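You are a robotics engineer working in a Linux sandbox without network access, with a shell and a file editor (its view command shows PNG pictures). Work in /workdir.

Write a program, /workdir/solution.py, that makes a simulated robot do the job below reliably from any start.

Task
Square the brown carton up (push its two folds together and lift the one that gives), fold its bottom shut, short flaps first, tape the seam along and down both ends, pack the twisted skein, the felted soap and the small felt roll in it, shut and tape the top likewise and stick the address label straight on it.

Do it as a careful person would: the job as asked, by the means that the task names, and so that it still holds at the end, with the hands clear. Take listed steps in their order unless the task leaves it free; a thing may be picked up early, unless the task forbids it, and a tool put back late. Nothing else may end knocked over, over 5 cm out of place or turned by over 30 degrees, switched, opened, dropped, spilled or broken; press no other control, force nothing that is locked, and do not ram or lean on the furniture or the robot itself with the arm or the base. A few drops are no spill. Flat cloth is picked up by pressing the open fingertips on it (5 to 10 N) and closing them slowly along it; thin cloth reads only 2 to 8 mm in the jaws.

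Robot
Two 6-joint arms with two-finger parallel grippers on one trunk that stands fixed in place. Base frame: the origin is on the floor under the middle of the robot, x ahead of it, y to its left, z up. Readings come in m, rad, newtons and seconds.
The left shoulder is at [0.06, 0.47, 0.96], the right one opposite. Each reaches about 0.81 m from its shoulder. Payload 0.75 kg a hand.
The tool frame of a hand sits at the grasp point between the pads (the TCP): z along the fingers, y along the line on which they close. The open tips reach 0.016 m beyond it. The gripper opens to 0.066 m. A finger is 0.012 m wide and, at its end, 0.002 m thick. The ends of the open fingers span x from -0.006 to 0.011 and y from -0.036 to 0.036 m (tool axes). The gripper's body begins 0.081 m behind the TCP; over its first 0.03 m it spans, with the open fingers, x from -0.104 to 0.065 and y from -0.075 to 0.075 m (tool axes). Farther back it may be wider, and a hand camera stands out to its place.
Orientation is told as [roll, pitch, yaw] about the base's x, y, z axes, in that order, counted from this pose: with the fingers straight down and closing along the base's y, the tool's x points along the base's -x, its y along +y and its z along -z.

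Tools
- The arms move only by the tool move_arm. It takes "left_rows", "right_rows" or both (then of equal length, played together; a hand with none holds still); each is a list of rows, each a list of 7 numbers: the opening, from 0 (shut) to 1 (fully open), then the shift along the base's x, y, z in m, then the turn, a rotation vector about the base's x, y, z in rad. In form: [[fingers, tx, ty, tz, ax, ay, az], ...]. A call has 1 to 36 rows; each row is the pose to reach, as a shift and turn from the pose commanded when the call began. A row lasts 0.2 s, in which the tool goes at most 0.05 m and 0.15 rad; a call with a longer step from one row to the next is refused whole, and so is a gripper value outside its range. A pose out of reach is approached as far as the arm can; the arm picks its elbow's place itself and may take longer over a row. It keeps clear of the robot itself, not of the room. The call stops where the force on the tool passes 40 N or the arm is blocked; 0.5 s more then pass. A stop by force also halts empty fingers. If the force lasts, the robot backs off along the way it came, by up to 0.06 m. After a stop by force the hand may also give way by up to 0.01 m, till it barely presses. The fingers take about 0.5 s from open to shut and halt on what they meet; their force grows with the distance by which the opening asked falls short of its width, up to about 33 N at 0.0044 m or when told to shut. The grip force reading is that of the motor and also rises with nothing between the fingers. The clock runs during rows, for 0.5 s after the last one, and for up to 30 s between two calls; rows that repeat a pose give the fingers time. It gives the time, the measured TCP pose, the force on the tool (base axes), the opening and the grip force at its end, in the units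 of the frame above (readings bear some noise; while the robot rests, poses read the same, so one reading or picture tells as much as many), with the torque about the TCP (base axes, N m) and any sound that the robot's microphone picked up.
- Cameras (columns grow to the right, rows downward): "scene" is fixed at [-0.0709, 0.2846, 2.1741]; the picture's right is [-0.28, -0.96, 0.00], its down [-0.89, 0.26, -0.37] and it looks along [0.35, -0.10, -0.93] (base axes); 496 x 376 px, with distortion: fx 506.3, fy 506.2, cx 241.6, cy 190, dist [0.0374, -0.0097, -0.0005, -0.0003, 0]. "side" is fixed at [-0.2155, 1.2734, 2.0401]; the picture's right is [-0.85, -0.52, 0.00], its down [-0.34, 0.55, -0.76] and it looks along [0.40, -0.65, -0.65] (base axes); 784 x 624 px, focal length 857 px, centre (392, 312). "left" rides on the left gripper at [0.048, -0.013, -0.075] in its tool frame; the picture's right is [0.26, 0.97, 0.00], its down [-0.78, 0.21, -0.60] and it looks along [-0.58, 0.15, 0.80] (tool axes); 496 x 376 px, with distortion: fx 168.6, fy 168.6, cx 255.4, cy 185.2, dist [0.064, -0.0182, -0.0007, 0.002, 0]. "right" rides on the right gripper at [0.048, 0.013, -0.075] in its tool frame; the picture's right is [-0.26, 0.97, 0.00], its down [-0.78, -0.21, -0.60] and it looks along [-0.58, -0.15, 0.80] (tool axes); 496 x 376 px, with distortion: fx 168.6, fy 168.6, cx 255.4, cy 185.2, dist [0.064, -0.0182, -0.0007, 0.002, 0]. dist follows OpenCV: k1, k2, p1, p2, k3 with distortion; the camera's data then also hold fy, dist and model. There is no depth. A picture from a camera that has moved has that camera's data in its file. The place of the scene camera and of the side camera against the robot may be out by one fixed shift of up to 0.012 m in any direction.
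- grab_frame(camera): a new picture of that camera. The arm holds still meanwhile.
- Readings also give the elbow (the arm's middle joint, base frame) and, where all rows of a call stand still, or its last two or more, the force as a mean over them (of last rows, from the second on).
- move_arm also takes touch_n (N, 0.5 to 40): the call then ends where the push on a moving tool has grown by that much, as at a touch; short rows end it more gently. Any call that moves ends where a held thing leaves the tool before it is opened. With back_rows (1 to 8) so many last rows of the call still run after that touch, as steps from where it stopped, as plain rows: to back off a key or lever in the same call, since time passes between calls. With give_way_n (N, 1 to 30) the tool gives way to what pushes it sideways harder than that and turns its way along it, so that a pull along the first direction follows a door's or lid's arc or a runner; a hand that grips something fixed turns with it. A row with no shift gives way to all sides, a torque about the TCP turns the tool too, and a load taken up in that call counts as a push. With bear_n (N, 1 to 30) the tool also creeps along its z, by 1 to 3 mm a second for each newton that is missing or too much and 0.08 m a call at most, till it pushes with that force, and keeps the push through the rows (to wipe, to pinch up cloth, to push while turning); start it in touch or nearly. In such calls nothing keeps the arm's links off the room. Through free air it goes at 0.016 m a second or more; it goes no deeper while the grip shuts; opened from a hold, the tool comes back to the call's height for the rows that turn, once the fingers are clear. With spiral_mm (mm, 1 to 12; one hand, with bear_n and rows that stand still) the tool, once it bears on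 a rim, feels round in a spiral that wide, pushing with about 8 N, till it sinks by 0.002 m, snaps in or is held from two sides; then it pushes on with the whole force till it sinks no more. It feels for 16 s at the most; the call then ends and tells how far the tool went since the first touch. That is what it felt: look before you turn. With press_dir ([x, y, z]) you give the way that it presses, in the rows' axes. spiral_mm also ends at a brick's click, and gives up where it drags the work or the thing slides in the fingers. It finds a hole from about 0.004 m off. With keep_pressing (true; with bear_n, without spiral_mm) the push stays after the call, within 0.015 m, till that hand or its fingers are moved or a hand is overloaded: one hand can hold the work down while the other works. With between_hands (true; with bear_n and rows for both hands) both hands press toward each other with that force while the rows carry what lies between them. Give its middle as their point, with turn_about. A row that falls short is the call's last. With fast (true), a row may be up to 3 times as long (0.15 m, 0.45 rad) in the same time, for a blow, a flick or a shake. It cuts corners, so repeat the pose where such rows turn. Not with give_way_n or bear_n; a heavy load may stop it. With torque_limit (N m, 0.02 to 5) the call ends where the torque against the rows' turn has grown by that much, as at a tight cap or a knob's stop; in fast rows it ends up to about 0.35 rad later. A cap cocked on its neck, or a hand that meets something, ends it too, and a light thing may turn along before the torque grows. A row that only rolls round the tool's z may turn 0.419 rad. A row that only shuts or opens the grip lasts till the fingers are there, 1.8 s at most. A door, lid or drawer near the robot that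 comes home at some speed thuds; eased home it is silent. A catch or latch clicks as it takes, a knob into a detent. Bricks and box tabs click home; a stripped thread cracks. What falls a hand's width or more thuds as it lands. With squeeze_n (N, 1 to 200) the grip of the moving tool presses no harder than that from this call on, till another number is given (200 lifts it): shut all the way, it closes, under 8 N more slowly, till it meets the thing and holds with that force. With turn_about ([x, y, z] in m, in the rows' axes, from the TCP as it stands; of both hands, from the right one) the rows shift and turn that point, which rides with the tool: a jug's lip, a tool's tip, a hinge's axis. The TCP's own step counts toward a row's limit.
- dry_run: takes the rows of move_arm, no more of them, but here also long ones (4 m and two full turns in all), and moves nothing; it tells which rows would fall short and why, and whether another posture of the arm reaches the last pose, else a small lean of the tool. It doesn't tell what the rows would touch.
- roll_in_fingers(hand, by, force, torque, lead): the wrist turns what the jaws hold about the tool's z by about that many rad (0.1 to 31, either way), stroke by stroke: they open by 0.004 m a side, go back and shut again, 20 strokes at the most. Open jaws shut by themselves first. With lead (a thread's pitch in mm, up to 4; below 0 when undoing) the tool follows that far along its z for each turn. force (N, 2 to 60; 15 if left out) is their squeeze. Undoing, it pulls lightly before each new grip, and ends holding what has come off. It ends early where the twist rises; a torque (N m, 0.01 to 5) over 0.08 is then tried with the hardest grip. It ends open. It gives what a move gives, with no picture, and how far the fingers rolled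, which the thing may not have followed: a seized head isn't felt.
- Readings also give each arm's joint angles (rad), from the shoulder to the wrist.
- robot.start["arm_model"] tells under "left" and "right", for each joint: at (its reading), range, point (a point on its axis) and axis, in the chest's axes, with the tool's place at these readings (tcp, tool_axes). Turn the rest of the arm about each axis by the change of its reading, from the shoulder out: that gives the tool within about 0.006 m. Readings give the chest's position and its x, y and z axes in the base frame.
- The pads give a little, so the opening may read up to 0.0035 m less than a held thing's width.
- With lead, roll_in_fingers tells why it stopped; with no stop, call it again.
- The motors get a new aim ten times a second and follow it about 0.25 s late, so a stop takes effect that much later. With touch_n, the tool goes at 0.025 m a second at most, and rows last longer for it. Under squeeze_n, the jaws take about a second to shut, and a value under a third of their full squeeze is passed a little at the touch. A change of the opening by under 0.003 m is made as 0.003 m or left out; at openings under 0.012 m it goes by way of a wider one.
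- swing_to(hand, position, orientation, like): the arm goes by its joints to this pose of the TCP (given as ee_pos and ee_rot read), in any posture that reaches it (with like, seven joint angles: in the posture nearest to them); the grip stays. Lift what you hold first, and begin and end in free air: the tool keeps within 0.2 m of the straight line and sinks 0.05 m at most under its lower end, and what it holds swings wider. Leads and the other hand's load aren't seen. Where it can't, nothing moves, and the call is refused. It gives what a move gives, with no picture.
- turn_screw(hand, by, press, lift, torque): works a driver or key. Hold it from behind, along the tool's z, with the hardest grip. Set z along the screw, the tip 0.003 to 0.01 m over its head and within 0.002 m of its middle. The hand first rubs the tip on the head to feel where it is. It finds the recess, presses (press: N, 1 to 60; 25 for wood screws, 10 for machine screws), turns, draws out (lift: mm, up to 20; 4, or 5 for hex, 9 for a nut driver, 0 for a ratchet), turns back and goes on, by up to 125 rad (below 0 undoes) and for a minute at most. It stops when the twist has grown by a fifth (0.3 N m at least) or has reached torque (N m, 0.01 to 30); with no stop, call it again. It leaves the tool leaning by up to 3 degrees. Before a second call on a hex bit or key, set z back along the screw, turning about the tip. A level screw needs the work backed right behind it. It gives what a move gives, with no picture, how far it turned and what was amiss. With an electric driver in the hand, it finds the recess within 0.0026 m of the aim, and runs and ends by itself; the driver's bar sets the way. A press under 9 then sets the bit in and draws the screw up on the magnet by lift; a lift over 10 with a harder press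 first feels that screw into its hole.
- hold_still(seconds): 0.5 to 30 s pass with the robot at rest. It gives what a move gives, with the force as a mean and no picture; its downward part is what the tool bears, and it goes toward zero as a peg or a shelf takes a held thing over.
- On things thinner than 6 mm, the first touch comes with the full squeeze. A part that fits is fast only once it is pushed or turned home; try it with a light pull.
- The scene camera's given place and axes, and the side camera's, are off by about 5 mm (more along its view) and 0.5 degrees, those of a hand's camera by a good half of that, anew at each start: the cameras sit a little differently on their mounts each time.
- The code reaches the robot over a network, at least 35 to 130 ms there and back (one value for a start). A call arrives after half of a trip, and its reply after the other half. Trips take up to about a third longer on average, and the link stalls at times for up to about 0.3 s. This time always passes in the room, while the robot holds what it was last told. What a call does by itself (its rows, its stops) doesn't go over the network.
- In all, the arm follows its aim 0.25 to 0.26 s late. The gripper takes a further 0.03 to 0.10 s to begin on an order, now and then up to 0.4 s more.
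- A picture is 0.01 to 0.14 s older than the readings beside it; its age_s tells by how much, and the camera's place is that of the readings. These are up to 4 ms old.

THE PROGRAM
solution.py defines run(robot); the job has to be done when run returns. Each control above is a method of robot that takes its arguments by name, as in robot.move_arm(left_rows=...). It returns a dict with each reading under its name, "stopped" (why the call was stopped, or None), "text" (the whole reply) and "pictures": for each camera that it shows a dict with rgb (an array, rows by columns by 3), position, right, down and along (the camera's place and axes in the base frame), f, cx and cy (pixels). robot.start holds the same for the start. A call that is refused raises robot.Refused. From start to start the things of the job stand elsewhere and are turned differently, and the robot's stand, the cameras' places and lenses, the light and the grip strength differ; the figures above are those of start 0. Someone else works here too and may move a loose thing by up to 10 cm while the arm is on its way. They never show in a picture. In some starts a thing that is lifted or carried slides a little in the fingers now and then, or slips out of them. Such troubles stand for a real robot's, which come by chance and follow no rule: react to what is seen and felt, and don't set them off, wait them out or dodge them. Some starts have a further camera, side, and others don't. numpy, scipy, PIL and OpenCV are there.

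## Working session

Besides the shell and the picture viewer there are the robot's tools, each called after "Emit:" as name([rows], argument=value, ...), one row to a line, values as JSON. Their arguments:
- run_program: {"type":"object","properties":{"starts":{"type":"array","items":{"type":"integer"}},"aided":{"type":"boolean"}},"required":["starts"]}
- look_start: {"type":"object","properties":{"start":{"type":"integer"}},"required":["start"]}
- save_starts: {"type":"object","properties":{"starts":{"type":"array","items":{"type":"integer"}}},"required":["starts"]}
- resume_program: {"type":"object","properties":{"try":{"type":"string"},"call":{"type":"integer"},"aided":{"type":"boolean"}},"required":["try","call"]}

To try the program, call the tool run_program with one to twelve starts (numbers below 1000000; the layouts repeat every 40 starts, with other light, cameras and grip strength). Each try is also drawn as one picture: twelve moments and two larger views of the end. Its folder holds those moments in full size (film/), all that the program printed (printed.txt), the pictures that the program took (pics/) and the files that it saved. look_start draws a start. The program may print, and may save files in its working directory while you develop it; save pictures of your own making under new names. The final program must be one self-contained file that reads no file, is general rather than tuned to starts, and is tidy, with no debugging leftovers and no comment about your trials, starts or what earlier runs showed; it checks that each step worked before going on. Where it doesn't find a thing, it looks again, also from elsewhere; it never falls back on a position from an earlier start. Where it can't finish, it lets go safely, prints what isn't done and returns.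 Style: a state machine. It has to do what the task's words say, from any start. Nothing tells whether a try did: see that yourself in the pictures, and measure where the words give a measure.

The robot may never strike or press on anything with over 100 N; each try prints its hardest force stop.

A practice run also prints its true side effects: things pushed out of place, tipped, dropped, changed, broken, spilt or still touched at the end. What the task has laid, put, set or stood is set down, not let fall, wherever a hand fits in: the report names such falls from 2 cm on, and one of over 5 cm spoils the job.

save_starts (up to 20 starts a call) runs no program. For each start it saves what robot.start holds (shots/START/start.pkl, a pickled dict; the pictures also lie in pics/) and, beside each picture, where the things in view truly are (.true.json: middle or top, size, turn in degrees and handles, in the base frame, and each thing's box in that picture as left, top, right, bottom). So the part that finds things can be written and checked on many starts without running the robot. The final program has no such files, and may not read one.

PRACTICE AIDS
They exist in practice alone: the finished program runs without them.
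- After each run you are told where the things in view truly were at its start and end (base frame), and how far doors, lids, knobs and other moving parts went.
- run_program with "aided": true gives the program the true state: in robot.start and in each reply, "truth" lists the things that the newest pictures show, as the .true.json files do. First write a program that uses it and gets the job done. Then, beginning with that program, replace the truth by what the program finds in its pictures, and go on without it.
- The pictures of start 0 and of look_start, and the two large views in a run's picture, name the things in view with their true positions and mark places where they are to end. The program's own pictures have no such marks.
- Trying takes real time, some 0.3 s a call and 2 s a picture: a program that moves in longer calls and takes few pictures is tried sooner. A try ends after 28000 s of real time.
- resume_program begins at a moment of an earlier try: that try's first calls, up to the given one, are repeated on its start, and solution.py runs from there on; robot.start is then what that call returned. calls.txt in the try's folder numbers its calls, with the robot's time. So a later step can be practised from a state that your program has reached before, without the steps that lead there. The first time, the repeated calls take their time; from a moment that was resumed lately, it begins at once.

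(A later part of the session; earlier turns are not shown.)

Emit:
run_program(starts=[0,5,10,18], aided=true)

```text
start 0: the program ran to its end; ended at 176 s after 102 calls; force stops 0; side effects: none; picture: runs/061_start0/film.png
truly, at the start (base frame, m): brown carton middle [0.495, 0.122, 0.742], turned -85.0 degrees; twisted skein middle [0.518, 0.536, 0.758], turned 175.0 degrees; brown carton inside top [0.451, 0.119, 0.813], turned -85.0 degrees; felted soap middle [0.387, 0.399, 0.756], turned 102.0 degrees; small felt roll middle [0.474, 0.335, 0.759], turned -74.0 degrees; address label middle [0.499, -0.385, 0.815], turned -81.0 degrees; leaflet middle [0.709, 0.42, 0.887], turned -88.0 degrees; brown carton left bottom flap middle [0.41, 0.15, 0.748], turned to 0.0 degrees (shut 90.0, open 0.0); brown carton left wall middle [0.492, 0.157, 0.748], turned to 2.0 degrees (shut 90.0, open 0.0); brown carton back bottom flap middle [0.421, -0.024, 0.751], turned to 0.0 degrees (shut 90.0, open 0.0); brown carton left top flap middle [0.574, 0.164, 0.748], turned to 0.0 degrees (shut 90.0, open 0.0); brown carton front bottom flap middle [0.409, 0.115, 0.742], turned to 0.0 degrees (shut 90.0, open 0.0); brown carton front top flap middle [0.581, 0.13, 0.742], turned to 0.0 degrees (shut 90.0, open 0.0); brown carton back wall middle [0.507, -0.017, 0.751], turned to 178.0 degrees (shut 90.0, open 0.0); teal tape gun middle [0.531, -0.195, 0.769], turned -3.0 degrees; brown carton back top flap middle [0.593, -0.01, 0.751], turned to 0.0 degrees (shut 90.0, open 0.0)
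truly, at the end (base frame, m): brown carton middle [0.438, 0.057, 0.742], turned -86.0 degrees; twisted skein middle [0.518, 0.536, 0.758], turned 175.0 degrees; brown carton inside top [0.394, 0.053, 0.813], turned -86.0 degrees; felted soap middle [0.387, 0.399, 0.756], turned 102.0 degrees; small felt roll middle [0.474, 0.335, 0.759], turned -74.0 degrees; address label middle [0.499, -0.385, 0.815], turned -81.0 degrees; brown carton left bottom flap middle [0.353, 0.085, 0.748], turned to 0.0 degrees (shut 90.0, open 0.0); brown carton front bottom flap middle [0.352, 0.05, 0.742], turned to 0.0 degrees (shut 90.0, open 0.0); brown carton left wall middle [0.436, 0.092, 0.748], turned to 2.0 degrees (shut 90.0, open 0.0); brown carton left top flap middle [0.518, 0.098, 0.748], turned to 0.0 degrees (shut 90.0, open 0.0); brown carton front top flap middle [0.524, 0.063, 0.742], turned to 0.0 degrees (shut 90.0, open 0.0); brown carton back bottom flap middle [0.363, -0.089, 0.751], turned to 0.0 degrees (shut 90.0, open 0.0); brown carton back wall middle [0.449, -0.083, 0.751], turned to 178.0 degrees (shut 90.0, open 0.0); brown carton back top flap middle [0.535, -0.076, 0.75], turned to 0.1 degrees (shut 90.0, open 0.0)
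truly, parts that move: brown carton left bottom flap turns from 90 (shut) to 0 (open) degrees: 0 at the start, 0 to 0 on the way, 0 at the end; brown carton left wall turns from 90 (shut) to 0 (open) degrees: 2 at the start, 2 to 2 on the way, 2 at the end; brown carton back bottom flap turns from 90 (shut) to 0 (open) degrees: 0 at the start, 0 to 0 on the way, 0 at the end; brown carton left top flap turns from 90 (shut) to 0 (open) degrees: 0 at the start, 0 to 0 on the way, 0 at the end; brown carton front bottom flap turns from 90 (shut) to 0 (open) degrees: 0 at the start, 0 to 0 on the way, 0 at the end; brown carton front top flap turns from 90 (shut) to 0 (open) degrees: 0 at the start, 0 to 0 on the way, 0 at the end; brown carton back wall turns from 90 (shut) to 0 (open) degrees: 178 at the start, 178 to 178 on the way, 178 at the end; brown carton back top flap turns from 90 (shut) to 0 (open) degrees: 0 at the start, 0 to 0.1 on the way, 0.1 at the end
  fit 71 lying 0.438 0.064 -89 sh6 q0.40 ? ? ? -0,3,0@-2/0 1s
  fit 75 lying 0.518 -0.081 -91 sh3 q0.52 ? ? ? -32,-4,-9@4/0 1s
  fit 84 lying 0.513 -0.079 -94 sh4 q0.48 ? ? ? -37,-1,-9@16/0 1s
  fit 93 lying 0.514 -0.075 -90 sh5 q0.49 ? ? ? -35,-3,-9@10/0 1s
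  fit 102 lying 0.512 -0.066 -84 sh10 q0.59 ? ? ? -36,-4,-8@4/0 1s
Traceback (most recent call last):
  File "solution.py", line 1217, in run
    state = getattr(job, state)()
  File "solution.py", line 1113, in stand_up
    way = self.pinch(self.R, FAR, options, onward)
  File "solution.py", line 1081, in pinch
    raise Trouble("a flap does not let itself be taken")
<run_path>.Trouble: a flap does not let itself be taken

survey@0 make_room@31 make_room@41 make_room@51 square@51 stand_up@75 -> stand_up

start 5: the program ran to its end; ended at 183 s after 95 calls; force stops 0; side effects: none; picture: runs/061_start5/film.png
truly, at the start (base frame, m): brown carton middle [0.422, 0.247, 0.742], turned -72.0 degrees; twisted skein middle [0.352, 0.605, 0.758], turned 81.0 degrees; brown carton inside top [0.379, 0.233, 0.813], turned -72.0 degrees; felted soap middle [0.432, 0.432, 0.756], turned -76.0 degrees; small felt roll middle [0.483, 0.611, 0.759], turned 141.0 degrees; address label middle [0.499, -0.306, 0.815], turned -103.0 degrees; brown carton back bottom flap middle [0.383, 0.087, 0.751], turned to 0.0 degrees (shut 90.0, open 0.0); brown carton front bottom flap middle [0.34, 0.221, 0.742], turned to 0.0 degrees (shut 90.0, open 0.0); brown carton back wall middle [0.465, 0.114, 0.751], turned to 178.0 degrees (shut 90.0, open 0.0); brown carton left bottom flap middle [0.333, 0.255, 0.748], turned to 0.0 degrees (shut 90.0, open 0.0); brown carton left wall middle [0.411, 0.281, 0.748], turned to 2.0 degrees (shut 90.0, open 0.0); brown carton back top flap middle [0.547, 0.141, 0.751], turned to 0.0 degrees (shut 90.0, open 0.0); teal tape gun middle [0.539, -0.127, 0.769], turned 11.0 degrees; brown carton front top flap middle [0.504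, 0.274, 0.742], turned to 0.0 degrees (shut 90.0, open 0.0); brown carton left top flap middle [0.489, 0.306, 0.748], turned to 0.0 degrees (shut 90.0, open 0.0); leaflet middle [0.638, 0.352, 0.887], turned -85.0 degrees
truly, at the end (base frame, m): brown carton middle [0.416, 0.079, 0.742], turned -65.0 degrees; twisted skein middle [0.352, 0.605, 0.758], turned 81.0 degrees; brown carton inside top [0.375, 0.06, 0.813], turned -65.0 degrees; felted soap middle [0.432, 0.432, 0.756], turned -76.0 degrees; small felt roll middle [0.483, 0.611, 0.759], turned 141.0 degrees; address label middle [0.499, -0.306, 0.815], turned -103.0 degrees; label feeder middle [0.525, -0.312, 0.777], turned -103.0 degrees; brown carton left bottom flap middle [0.326, 0.076, 0.748], turned to 0.0 degrees (shut 90.0, open 0.0); teal tape gun middle [0.566, -0.173, 0.769], turned 4.0 degrees; brown carton back bottom flap middle [0.396, -0.084, 0.751], turned to -0.0 degrees (shut 90.0, open 0.0); brown carton left wall middle [0.401, 0.111, 0.748], turned to 2.0 degrees (shut 90.0, open 0.0); brown carton right wall middle [0.489, -0.08, 0.744], turned to 2.0 degrees (shut 90.0, open 0.0); brown carton front bottom flap middle [0.337, 0.043, 0.742], turned to 0.0 degrees (shut 90.0, open 0.0); brown carton back wall middle [0.474, -0.048, 0.751], turned to 178.0 degrees (shut 90.0, open 0.0); brown carton left top flap middle [0.476, 0.145, 0.748], turned to 0.0 degrees (shut 90.0, open 0.0); brown carton front top flap middle [0.494, 0.115, 0.742], turned to 0.0 degrees (shut 90.0, open 0.0)
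truly, parts that move: brown carton back bottom flap turns from 90 (shut) to 0 (open) degrees: 0 at the start, 0 to 0 on the way, -0 at the end; brown carton front bottom flap turns from 90 (shut) to 0 (open) degrees: 0 at the start, 0 to 0 on the way, 0 at the end; brown carton back wall turns from 90 (shut) to 0 (open) degrees: 178 at the start, 178 to 178 on the way, 178 at the end; brown carton left bottom flap turns from 90 (shut) to 0 (open) degrees: 0 at the start, 0 to 0 on the way, 0 at the end; brown carton left wall turns from 90 (shut) to 0 (open) degrees: 2 at the start, 2 to 2 on the way, 2 at the end; brown carton back top flap turns from 90 (shut) to 0 (open) degrees: 0 at the start, 0 to 0 on the way, 0 at the end; brown carton front top flap turns from 90 (shut) to 0 (open) degrees: 0 at the start, 0 to 0 on the way, 0 at the end; brown carton left top flap turns from 90 (shut) to 0 (open) degrees: 0 at the start, 0 to 0 on the way, 0 at the end
  choose right [0.17, 53.164, 12.0] [ 0.9  1.2  0.4 -0.   1.3  0. ] 8.27
  fit 62 lying 0.422 0.071 -68 sh-4 q0.41 ? ? ? 3,-2,0@2/0 1s
  fit 66 lying 0.478 -0.049 -66 sh1 q0.60 ? ? ? 4,-1,-9@3/-0 1s
  fit 76 lying 0.476 -0.053 -66 sh1 q0.58 ? ? ? 3,-6,-9@7/-0 1s
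  fit 85 lying 0.479 -0.054 -67 sh2 q0.58 ? ? ? 5,-8,-9@4/-0 1s
  fit 95 lying 0.476 -0.052 -65 sh1 q0.58 ? ? ? 3,-6,-9@8/-0 1s
Traceback (most recent call last):
  File "solution.py", line 1217, in run
    state = getattr(job, state)()
  File "solution.py", line 1113, in stand_up
    way = self.pinch(self.R, FAR, options, onward)
  File "solution.py", line 1081, in pinch
    raise Trouble("a flap does not let itself be taken")
<run_path>.Trouble: a flap does not let itself be taken

survey@0 make_room@31 make_room@41 square@41 stand_up@66 -> stand_up

start 10: the program ran to its end; ended at 128 s after 73 calls; force stops 0; side effects: none; picture: runs/061_start10/film.png
truly, at the start (base frame, m): brown carton middle [0.418, 0.103, 0.742], turned -82.0 degrees; twisted skein middle [0.467, 0.254, 0.758], turned -2.0 degrees; brown carton inside top [0.374, 0.097, 0.813], turned -82.0 degrees; felted soap middle [0.368, 0.346, 0.756], turned -4.0 degrees; small felt roll middle [0.452, 0.452, 0.759], turned 158.0 degrees; address label middle [0.562, -0.438, 0.815], turned -71.0 degrees; brown carton back bottom flap middle [0.352, -0.047, 0.751], turned to 0.0 degrees (shut 90.0, open 0.0); brown carton back wall middle [0.437, -0.035, 0.751], turned to 178.0 degrees (shut 90.0, open 0.0); leaflet middle [0.661, 0.271, 0.887], turned -86.0 degrees; brown carton left wall middle [0.413, 0.138, 0.748], turned to 2.0 degrees (shut 90.0, open 0.0); brown carton left top flap middle [0.495, 0.149, 0.748], turned to 0.0 degrees (shut 90.0, open 0.0); brown carton front bottom flap middle [0.333, 0.092, 0.742], turned to 0.0 degrees (shut 90.0, open 0.0); brown carton back top flap middle [0.523, -0.023, 0.751], turned to 0.0 degrees (shut 90.0, open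 0.0); brown carton left bottom flap middle [0.332, 0.127, 0.748], turned to 0.0 degrees (shut 90.0, open 0.0); brown carton front top flap middle [0.504, 0.115, 0.742], turned to 0.0 degrees (shut 90.0, open 0.0); teal tape gun middle [0.515, -0.215, 0.769], turned 11.0 degrees
truly, at the end (base frame, m): brown carton middle [0.303, 0.059, 0.861], turned -95.0 degrees; twisted skein middle [0.467, 0.254, 0.758], turned -2.0 degrees; brown carton inside top [0.375, 0.053, 0.906], turned -95.0 degrees; felted soap middle [0.368, 0.346, 0.756], turned -4.0 degrees; small felt roll middle [0.452, 0.452, 0.759], turned 158.0 degrees; address label middle [0.562, -0.438, 0.815], turned -71.0 degrees; brown carton right bottom flap middle [0.364, -0.063, 0.944], turned to -0.6 degrees (shut 90.0, open 0.0); brown carton left bottom flap middle [0.383, 0.15, 0.944], turned to -0.0 degrees (shut 90.0, open 0.0); brown carton front bottom flap middle [0.303, 0.059, 0.948], turned to 0.1 degrees (shut 90.0, open 0.0); brown carton right wall middle [0.364, -0.062, 0.861], turned to 82.3 degrees (shut 90.0, open 0.0); brown carton left wall middle [0.383, 0.15, 0.861], turned to 82.3 degrees (shut 90.0, open 0.0); brown carton back bottom flap middle [0.443, 0.029, 0.948], turned to -0.1 degrees (shut 90.0, open 0.0); brown carton right top flap middle [0.364, -0.062, 0.779], turned to -0.0 degrees (shut 90.0, open 0.0); brown carton back wall middle [0.443, 0.029, 0.861], turned to 97.7 degrees (shut 90.0, open 0.0); brown carton left top flap middle [0.383, 0.15, 0.779], turned to -0.0 degrees (shut 90.0, open 0.0); brown carton front top flap middle [0.303, 0.059, 0.775], turned to -0.5 degrees (shut 90.0, open 0.0)
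truly, parts that move: brown carton back bottom flap turns from 90 (shut) to 0 (open) degrees: 0 at the start, -0.1 to 0 on the way, -0.1 at the end; brown carton back wall turns from 90 (shut) to 0 (open) degrees: 178 at the start, 45 to 178 on the way, 97.7 at the end; brown carton left wall turns from 90 (shut) to 0 (open) degrees: 2 at the start, 2 to 135 on the way, 82.3 at the end; brown carton left top flap turns from 90 (shut) to 0 (open) degrees: 0 at the start, 0 to 0 on the way, -0 at the end; brown carton front bottom flap turns from 90 (shut) to 0 (open) degrees: 0 at the start, 0 to 0.2 on the way, 0.1 at the end; brown carton back top flap turns from 90 (shut) to 0 (open) degrees: 0 at the start, 0 to 0.1 on the way, 0.1 at the end; brown carton left bottom flap turns from 90 (shut) to 0 (open) degrees: 0 at the start, 0 to 0 on the way, -0 at the end; brown carton front top flap turns from 90 (shut) to 0 (open) degrees: 0 at the start, -0.5 to 0 on the way, -0.5 at the end
  fit 62 lying 0.413 0.072 -83 sh-2 q0.87 -7,-0,1@0/-0 -6,1,1@3/0 -5,0,0@-0/-0 -6,-1,0@-4/0 1s
  REACH let_go:1085 right short 0.033 to [ 0.376 -0.093  1.008] q [0.65 0.94 0.43 0.73 2.2  1.18]
  fit 73 bottom up 0.369 0.044 -96 sh-7 q0.90 -6,-0,-0@-0/-1 -4,-1,-0@3/-0 -3,1,-0@-0/-0 -4,2,-0@-1/0 1s
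survey@0 make_room@31 make_room@41 square@41 stand_up@62 -> crease_far

start 18: the program ran to its end; ended at 124 s after 73 calls; force stops 0; side effects: none; picture: runs/061_start18/film.png
truly, at the start (base frame, m): brown carton middle [0.415, 0.21, 0.742], turned -90.0 degrees; twisted skein middle [0.439, 0.539, 0.758], turned -73.0 degrees; brown carton inside top [0.37, 0.21, 0.813], turned -90.0 degrees; felted soap middle [0.31, 0.352, 0.756], turned 169.0 degrees; small felt roll middle [0.531, 0.409, 0.759], turned -85.0 degrees; address label middle [0.445, -0.31, 0.815], turned -90.0 degrees; brown carton back bottom flap middle [0.329, 0.07, 0.751], turned to 0.0 degrees (shut 90.0, open 0.0); brown carton back wall middle [0.415, 0.07, 0.751], turned to 178.0 degrees (shut 90.0, open 0.0); brown carton front bottom flap middle [0.329, 0.21, 0.742], turned to 0.0 degrees (shut 90.0, open 0.0); brown carton back top flap middle [0.501, 0.07, 0.751], turned to 0.0 degrees (shut 90.0, open 0.0); brown carton left bottom flap middle [0.333, 0.245, 0.748], turned to 0.0 degrees (shut 90.0, open 0.0); teal tape gun middle [0.439, -0.144, 0.769], turned 6.0 degrees; brown carton left wall middle [0.415, 0.245, 0.748], turned to 2.0 degrees (shut 90.0, open 0.0); leaflet middle [0.634, 0.42, 0.887], turned -90.0 degrees; brown carton front top flap middle [0.501, 0.21, 0.742], turned to 0.0 degrees (shut 90.0, open 0.0); brown carton left top flap middle [0.497, 0.245, 0.748], turned to 0.0 degrees (shut 90.0, open 0.0)
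truly, at the end (base frame, m): brown carton middle [0.297, 0.086, 0.861], turned -96.0 degrees; twisted skein middle [0.439, 0.539, 0.758], turned -73.0 degrees; brown carton inside top [0.369, 0.079, 0.906], turned -96.0 degrees; felted soap middle [0.31, 0.352, 0.756], turned 169.0 degrees; small felt roll middle [0.531, 0.409, 0.759], turned -85.0 degrees; address label middle [0.445, -0.31, 0.815], turned -90.0 degrees; brown carton right bottom flap middle [0.356, -0.035, 0.944], turned to 1.2 degrees (shut 90.0, open 0.0); brown carton left bottom flap middle [0.379, 0.176, 0.944], turned to -0.0 degrees (shut 90.0, open 0.0); brown carton right wall middle [0.356, -0.036, 0.861], turned to 82.7 degrees (shut 90.0, open 0.0); brown carton front bottom flap middle [0.298, 0.086, 0.948], turned to 0.1 degrees (shut 90.0, open 0.0); brown carton left wall middle [0.379, 0.176, 0.861], turned to 82.7 degrees (shut 90.0, open 0.0); brown carton back bottom flap middle [0.438, 0.054, 0.948], turned to -0.3 degrees (shut 90.0, open 0.0); brown carton back wall middle [0.438, 0.054, 0.861], turned to 97.3 degrees (shut 90.0, open 0.0); brown carton right top flap middle [0.356, -0.036, 0.779], turned to -0.0 degrees (shut 90.0, open 0.0); brown carton left top flap middle [0.379, 0.176, 0.779], turned to 0.0 degrees (shut 90.0, open 0.0); teal tape gun middle [0.439, -0.144, 0.769], turned 6.0 degrees
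truly, parts that move: brown carton back bottom flap turns from 90 (shut) to 0 (open) degrees: 0 at the start, -0.3 to 0 on the way, -0.3 at the end; brown carton back wall turns from 90 (shut) to 0 (open) degrees: 178 at the start, 45 to 178 on the way, 97.3 at the end; brown carton front bottom flap turns from 90 (shut) to 0 (open) degrees: 0 at the start, 0 to 0.1 on the way, 0.1 at the end; brown carton back top flap turns from 90 (shut) to 0 (open) degrees: 0 at the start, 0 to 0.2 on the way, 0.2 at the end; brown carton left bottom flap turns from 90 (shut) to 0 (open) degrees: 0 at the start, 0 to 0 on the way, -0 at the end; brown carton left wall turns from 90 (shut) to 0 (open) degrees: 2 at the start, 2 to 135 on the way, 82.7 at the end; brown carton front top flap turns from 90 (shut) to 0 (open) degrees: 0 at the start, 0 to 1 on the way, 1 at the end; brown carton left top flap turns from 90 (shut) to 0 (open) degrees: 0 at the start, 0 to 0 on the way, 0 at the end
  fit 62 lying 0.398 0.103 -95 sh-5 q0.82 0,-2,1@2/-0 -1,-0,1@1/0 -1,-1,0@-1/-0 ? 1s
  choose right [0.015, -45.0, 0.0, -100.0] [ 1.5  0.7  1.5 -0.9  1.1  2.1] 2.68
  REACH set_down:1097 right short 0.008 to [ 0.345 -0.032  0.995] q [0.81 0.91 0.43 0.55 2.04 1.27]
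  REACH set_down:1098 right short 0.013 to [ 0.357 -0.043  0.955] q [0.73 1.02 0.43 0.73 2.07 1.25]
  REACH let_go:1085 right short 0.036 to [ 0.365 -0.073  1.004] q [0.69 0.94 0.43 0.75 2.16 1.27]
  fit 73 bottom up 0.369 0.071 -96 sh-10 q0.87 1,1,-0@0/1 -0,-2,-0@0/-0 1,2,-0@0/-0 2,5,-0@0/0 1s
survey@0 make_room@31 make_room@41 square@41 stand_up@62 -> crease_far
```

```bash
cd /workdir; for s in 0 5 10; do echo "--- $s"; grep -v -E "travel|spot" runs/061_start$s/log.txt | awk '/== stand_up/{exit} {print}' | cut -c1-190; done
```

```text
--- 0
== survey 0
  flat [  0.489   0.122 -85.29 ] 0.92 ([0.495, 0.122, 0.742], -85.0)
== make_room 31
  choose left [0.07, -43.724, 12.0] [ 0.8  0.9  1.  -0.   1.1  0. ] 0.31
  choose right [0.17, 43.733, 12.0] [ 0.8  0.9  0.9  0.   1.1 -0. ] 0.83
  choose left [0.07, -43.724, 12.0] [ 0.8  0.9  1.  -0.   1.1  0. ] 0.31
  flat [  0.488   0.124 -84.828] 0.81 ([0.495, 0.122, 0.742], -85.0)
 [36 57s make_room:1008] l [0.437 0.062 0.749] e[10  8  0] r2 F[ 8 -6  5] w0.0656
 [37 58s make_room:1009] l [0.434 0.061 0.823] e[-3  0 -6] r1 F[ 0  0 -4] w0.0659
  flat [  0.446   0.123 -89.727] 0.88 ([0.451, 0.122, 0.742], -90.0)
== make_room 41
  choose left [0.07, -47.207, 0.0] [0.8 0.9 0.9 0.  1.3 0. ] 0.07
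  choose right [0.12, 50.758, 12.0] [ 0.9  0.9  0.9  0.   1.1 -0. ] 0.54
  choose left [0.07, -47.207, 0.0] [0.8 0.9 0.9 0.  1.3 0. ] 0.07
  flat [  0.445   0.123 -89.777] 0.78 ([0.451, 0.122, 0.742], -90.0)
 [46 71s make_room:1008] l [0.43  0.059 0.747] e[10  6 -2] r1 F[10 -7  5] w0.0656
 [47 73s make_room:1009] l [0.431 0.06  0.82 ] e[ 0  1 -7] r1 F[ 1 -2 -4] w0.0659
  flat [  0.44    0.124 -90.875] 0.89 ([0.442, 0.123, 0.742], -90.0)
== make_room 51
== square 51
  flat [  0.437   0.125 -90.384] 0.82 ([0.442, 0.123, 0.742], -90.0)
 [56 84s square:1028] l [0.441 0.247 0.759] e[-1  2 -1] r0 F[1 0 2] w0.04 r [ 0.437 -0.137  0.761] e[2 1 1] r0 F[0 0 2] w0.0
 [57 84s settle:363] l [0.442 0.244 0.762] e[ 0 -1  2] r1 F[-5  2  2] w0.04 r [ 0.434 -0.138  0.757] e[-1 -1 -3] r0 F[ 8  5 -3] w0.0
 [58 85s settle:363] l [0.442 0.243 0.76 ] e[ 0 -1  0] r0 F[ 2 -2  0] w0.04 r [ 0.436 -0.137  0.76 ] e[0 0 0] r0 F[ 4  3 -4] w0.0
 [59 87s square:1030] l [0.438 0.245 0.738] e[-3  0 -1] r1 F[-3  2  4] w0.04 r [ 0.436 -0.136  0.742] e[0 1 3] r0 F[-4 -4  2] w0.0
 [60 88s square:1032] l [0.439 0.245 0.738] e[-3  0 -1] r1 F[-4  3  4] w0.04 r [ 0.436 -0.137  0.747] e[0 1 0] r0 F[ 5  6 -5] w0.0
 [61 89s square:1033] l [0.441 0.228 0.74 ] e[ 0 -4  1] r0 F[-5  3  2] w0.04 r [ 0.431 -0.12   0.75 ] e[-4  4  3] r1 F[-6 -5  2] w0.0
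 [62 95s square:1041] l [0.432 0.139 0.751] e[ -8 -15   3] r2 F[-4  2  4] w0.04 r [ 0.419 -0.039  0.871] e[-14  14   6] r2 F[-8 -9 -2] w0.0
 [63 97s square:1048] r [ 0.405 -0.032  0.856] e[-14   8 -10] r2 F[-6 -7  1] w0.0
 [64 100s square:1049] l [0.444 0.323 0.929] e[ 1 -5 -1] r0 F[ 2 -1 -4] w0.04
 [65 105s square:1050] r [0.414 0.07  0.801] e[-6  1 -3] r0 F[-7 -9  1] w0.0
 [66 109s square:1051] r [ 0.415 -0.082  0.856] e[-3  0 -3] r0 F[ 9  9 -1] w0.0
 [67 110s square:1052] r [ 0.417 -0.102  0.958] e[-1  0 -1] r0 F[ 0  1 -3] w0.0
  fit 71 lying 0.438 0.064 -89 sh6 q0.40 ? ? ? -0,3,0@-2/0 1s
  fit 75 lying 0.518 -0.081 -91 sh3 q0.52 ? ? ? -32,-4,-9@4/0 1s
--- 5
== survey 0
  flat [  0.425   0.25  -71.749] 0.85 ([0.422, 0.247, 0.742], -72.0)
== make_room 31
  choose left [0.07, -36.9, 0.0] [ 0.6  0.6  1.5  0.   1.1 -0. ] 0.05
  choose right [0.17, 53.164, 12.0] [ 0.9  1.2  0.4 -0.   1.3  0. ] 8.27
  choose left [0.07, -36.9, 0.0] [ 0.6  0.6  1.5  0.   1.1 -0. ] 0.05
  flat [  0.424   0.247 -72.243] 0.77 ([0.422, 0.247, 0.742], -72.0)
 [36 60s make_room:1008] l [0.394 0.097 0.748] e[ 9  8 -1] r1 F[-3  9  9] w0.0661
 [37 61s make_room:1009] l [0.393 0.096 0.823] e[-1 -1 -5] r1 F[-1  0 -4] w0.0661
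  flat [  0.374   0.159 -68.478] 0.82 ([0.373, 0.158, 0.742], -67.0)
== make_room 41
== square 41
  flat [  0.375   0.159 -67.621] 0.83 ([0.373, 0.158, 0.742], -67.0)
 [46 73s square:1028] l [0.33  0.272 0.761] e[0 0 1] r0 F[ 1 -1  3] w0.04 r [ 0.47  -0.084  0.762] e[1 0 2] r0 F[2 2 3] w0.0
 [47 74s settle:363] r [ 0.47  -0.085  0.758] e[ 0 -1 -2] r0 F[-1 -2  2] w0.0
 [48 75s settle:363] r [ 0.469 -0.084  0.757] e[ 0  0 -3] r0 F[ 6  4 -4] w0.0
 [49 76s settle:363] r [ 0.468 -0.084  0.757] e[-2  0 -3] r0 F[ 4  3 -4] w0.0
 [50 78s square:1030] l [0.328 0.274 0.738] e[-1  2 -1] r1 F[-3  4  7] w0.04 r [ 0.47  -0.082  0.744] e[0 2 5] r1 F[-3 -3  2] w0.0
 [51 78s square:1032] l [0.328 0.274 0.738] e[-1  2  0] r1 F[-2  3 12] w0.0394 r [ 0.468 -0.083  0.747] e[-1  0 -1] r1 F[ 9  7 -4] w0.0
 [52 80s square:1033] l [0.329 0.273 0.738] e[-4 13  0] r4 F[-21  21  27] w0.0389 r [ 0.459 -0.066  0.752] e[-6  6  4] r1 F[-8 -6  2] w0.0
 [53 86s square:1041] l [0.37  0.166 0.749] e[ 0 -5  3] r1 F[-3  4  6] w0.04 r [ 0.425 -0.016  0.871] e[-22  21   4] r3 F[ -9 -12  -1] w0.0
 [54 88s square:1048] r [ 0.404 -0.005  0.854] e[-20  12 -13] r3 F[ -9 -12  -1] w0.0
 [55 91s square:1049] l [0.293 0.365 0.927] e[ 0 -1  0] r0 F[-1 -1 -5] w0.04
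 [56 96s square:1050] r [0.379 0.085 0.801] e[-6  1 -3] r1 F[ -6 -10   1] w0.0
  REACH square:1050 right short 0.004 to [0.385 0.078 0.819] q [ 0.96  0.95  0.9   0.32  0.95 -1.13]
 [57 100s square:1051] r [ 0.44  -0.056  0.857] e[-1  0 -3] r0 F[10 12 -1] w0.0
  REACH square:1051 right short 0.004 to [ 0.44  -0.056  0.876] q [ 0.83  0.85  0.85 -0.    1.45 -1.12]
 [58 102s square:1052] r [ 0.447 -0.075  0.959] e[-1  0 -1] r0 F[-8 -8 -4] w0.0
  fit 62 lying 0.422 0.071 -68 sh-4 q0.41 ? ? ? 3,-2,0@2/0 1s
  fit 66 lying 0.478 -0.049 -66 sh1 q0.60 ? ? ? 4,-1,-9@3/-0 1s
--- 10
== survey 0
  flat [  0.416   0.105 -83.136] 0.90 ([0.418, 0.103, 0.742], -82.0)
== make_room 31
  choose left [0.07, -50.315, 6.0] [ 0.9  0.8  1.1  0.   1.1 -0. ] 0.18
  choose right [0.07, 54.326, 12.0] [ 0.9  1.   0.8 -0.   1.2  0. ] 0.44
  choose left [0.07, -50.315, 6.0] [ 0.9  0.8  1.1  0.   1.1 -0. ] 0.18
  flat [  0.413   0.104 -82.514] 0.79 ([0.418, 0.103, 0.742], -82.0)
 [36 58s make_room:1008] l [0.42  0.026 0.75 ] e[16 11  1] r1 F[-5 12 14] w0.0655
 [37 59s make_room:1009] l [0.418 0.026 0.825] e[-2  0 -5] r1 F[ 1 -1 -3] w0.066
  flat [  0.413   0.087 -81.794] 0.88 ([0.419, 0.089, 0.742], -80.0)
== make_room 41
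== square 41
  flat [  0.413   0.089 -80.957] 0.80 ([0.419, 0.089, 0.742], -80.0)
 [46 71s square:1028] l [0.395 0.208 0.76 ] e[0 1 0] r0 F[1 0 2] w0.0399 r [ 0.448 -0.173  0.76 ] e[-2 -2  0] r0 F[-1 -1  3] w0.0
 [47 71s settle:363] r [ 0.452 -0.169  0.76 ] e[2 2 0] r0 F[-5 -4  2] w0.0
 [48 72s settle:363] l [0.397 0.207 0.759] e[ 1 -1 -1] r0 F[-3  3  2] w0.0399 r [ 0.452 -0.169  0.76 ] e[1 2 0] r0 F[ 4  4 -3] w0.0
 [49 73s settle:363] l [0.395 0.207 0.758] e[-1  0 -2] r0 F[ 6 -3 -4] w0.0399 r [ 0.45 -0.17  0.76] e[0 0 0] r0 F[ 5  3 -4] w0.0
 [50 75s square:1030] l [0.393 0.208 0.738] e[-3  0 -1] r0 F[-1  2  4] w0.0399 r [ 0.449 -0.171  0.741] e[-1  0  2] r1 F[-5 -4 10] w0.0
 [51 76s square:1032] l [0.393 0.207 0.738] e[-3  0 -1] r0 F[-3  2  3] w0.0399 r [ 0.449 -0.172  0.741] e[-1 -1 -4] r1 F[ 5  4 -3] w0.0
 [52 77s square:1033] l [0.398 0.194 0.74 ] e[ 1 -1  1] r0 F[-5  5  2] w0.0399 r [ 0.446 -0.156  0.745] e[-3  2  0] r1 F[-6 -6  3] w0.0
 [53 84s square:1041] l [0.404 0.14  0.748] e[-1 -5  0] r1 F[-4  5  3] w0.0399 r [ 0.43 -0.05  0.88] e[-3 16 19] r3 F[-3 -5 11] w0.0
 [54 85s square:1048] r [ 0.427 -0.041  0.878] e[-3  9  2] r1 F[-3 -5 11] w0.0
 [55 88s square:1049] l [0.383 0.291 0.93 ] e[ 0 -1  1] r0 F[ 1  0 -4] w0.0399
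 [56 93s square:1050] r [0.425 0.061 0.842] e[10  4 28] r3 F[ -8 -14  20] w0.0
 [57 97s square:1051] r [ 0.437 -0.091  0.865] e[ 2  1 -3] r1 F[10  9 -1] w0.0
 [58 99s square:1052] r [ 0.439 -0.112  0.965] e[ 1  1 -3] r1 F[ 0  1 -3] w0.0
  fit 62 lying 0.413 0.072 -83 sh-2 q0.87 -7,-0,1@0/-0 -6,1,1@3/0 -5,0,0@-0/-0 -6,-1,0@-4/0 1s
```

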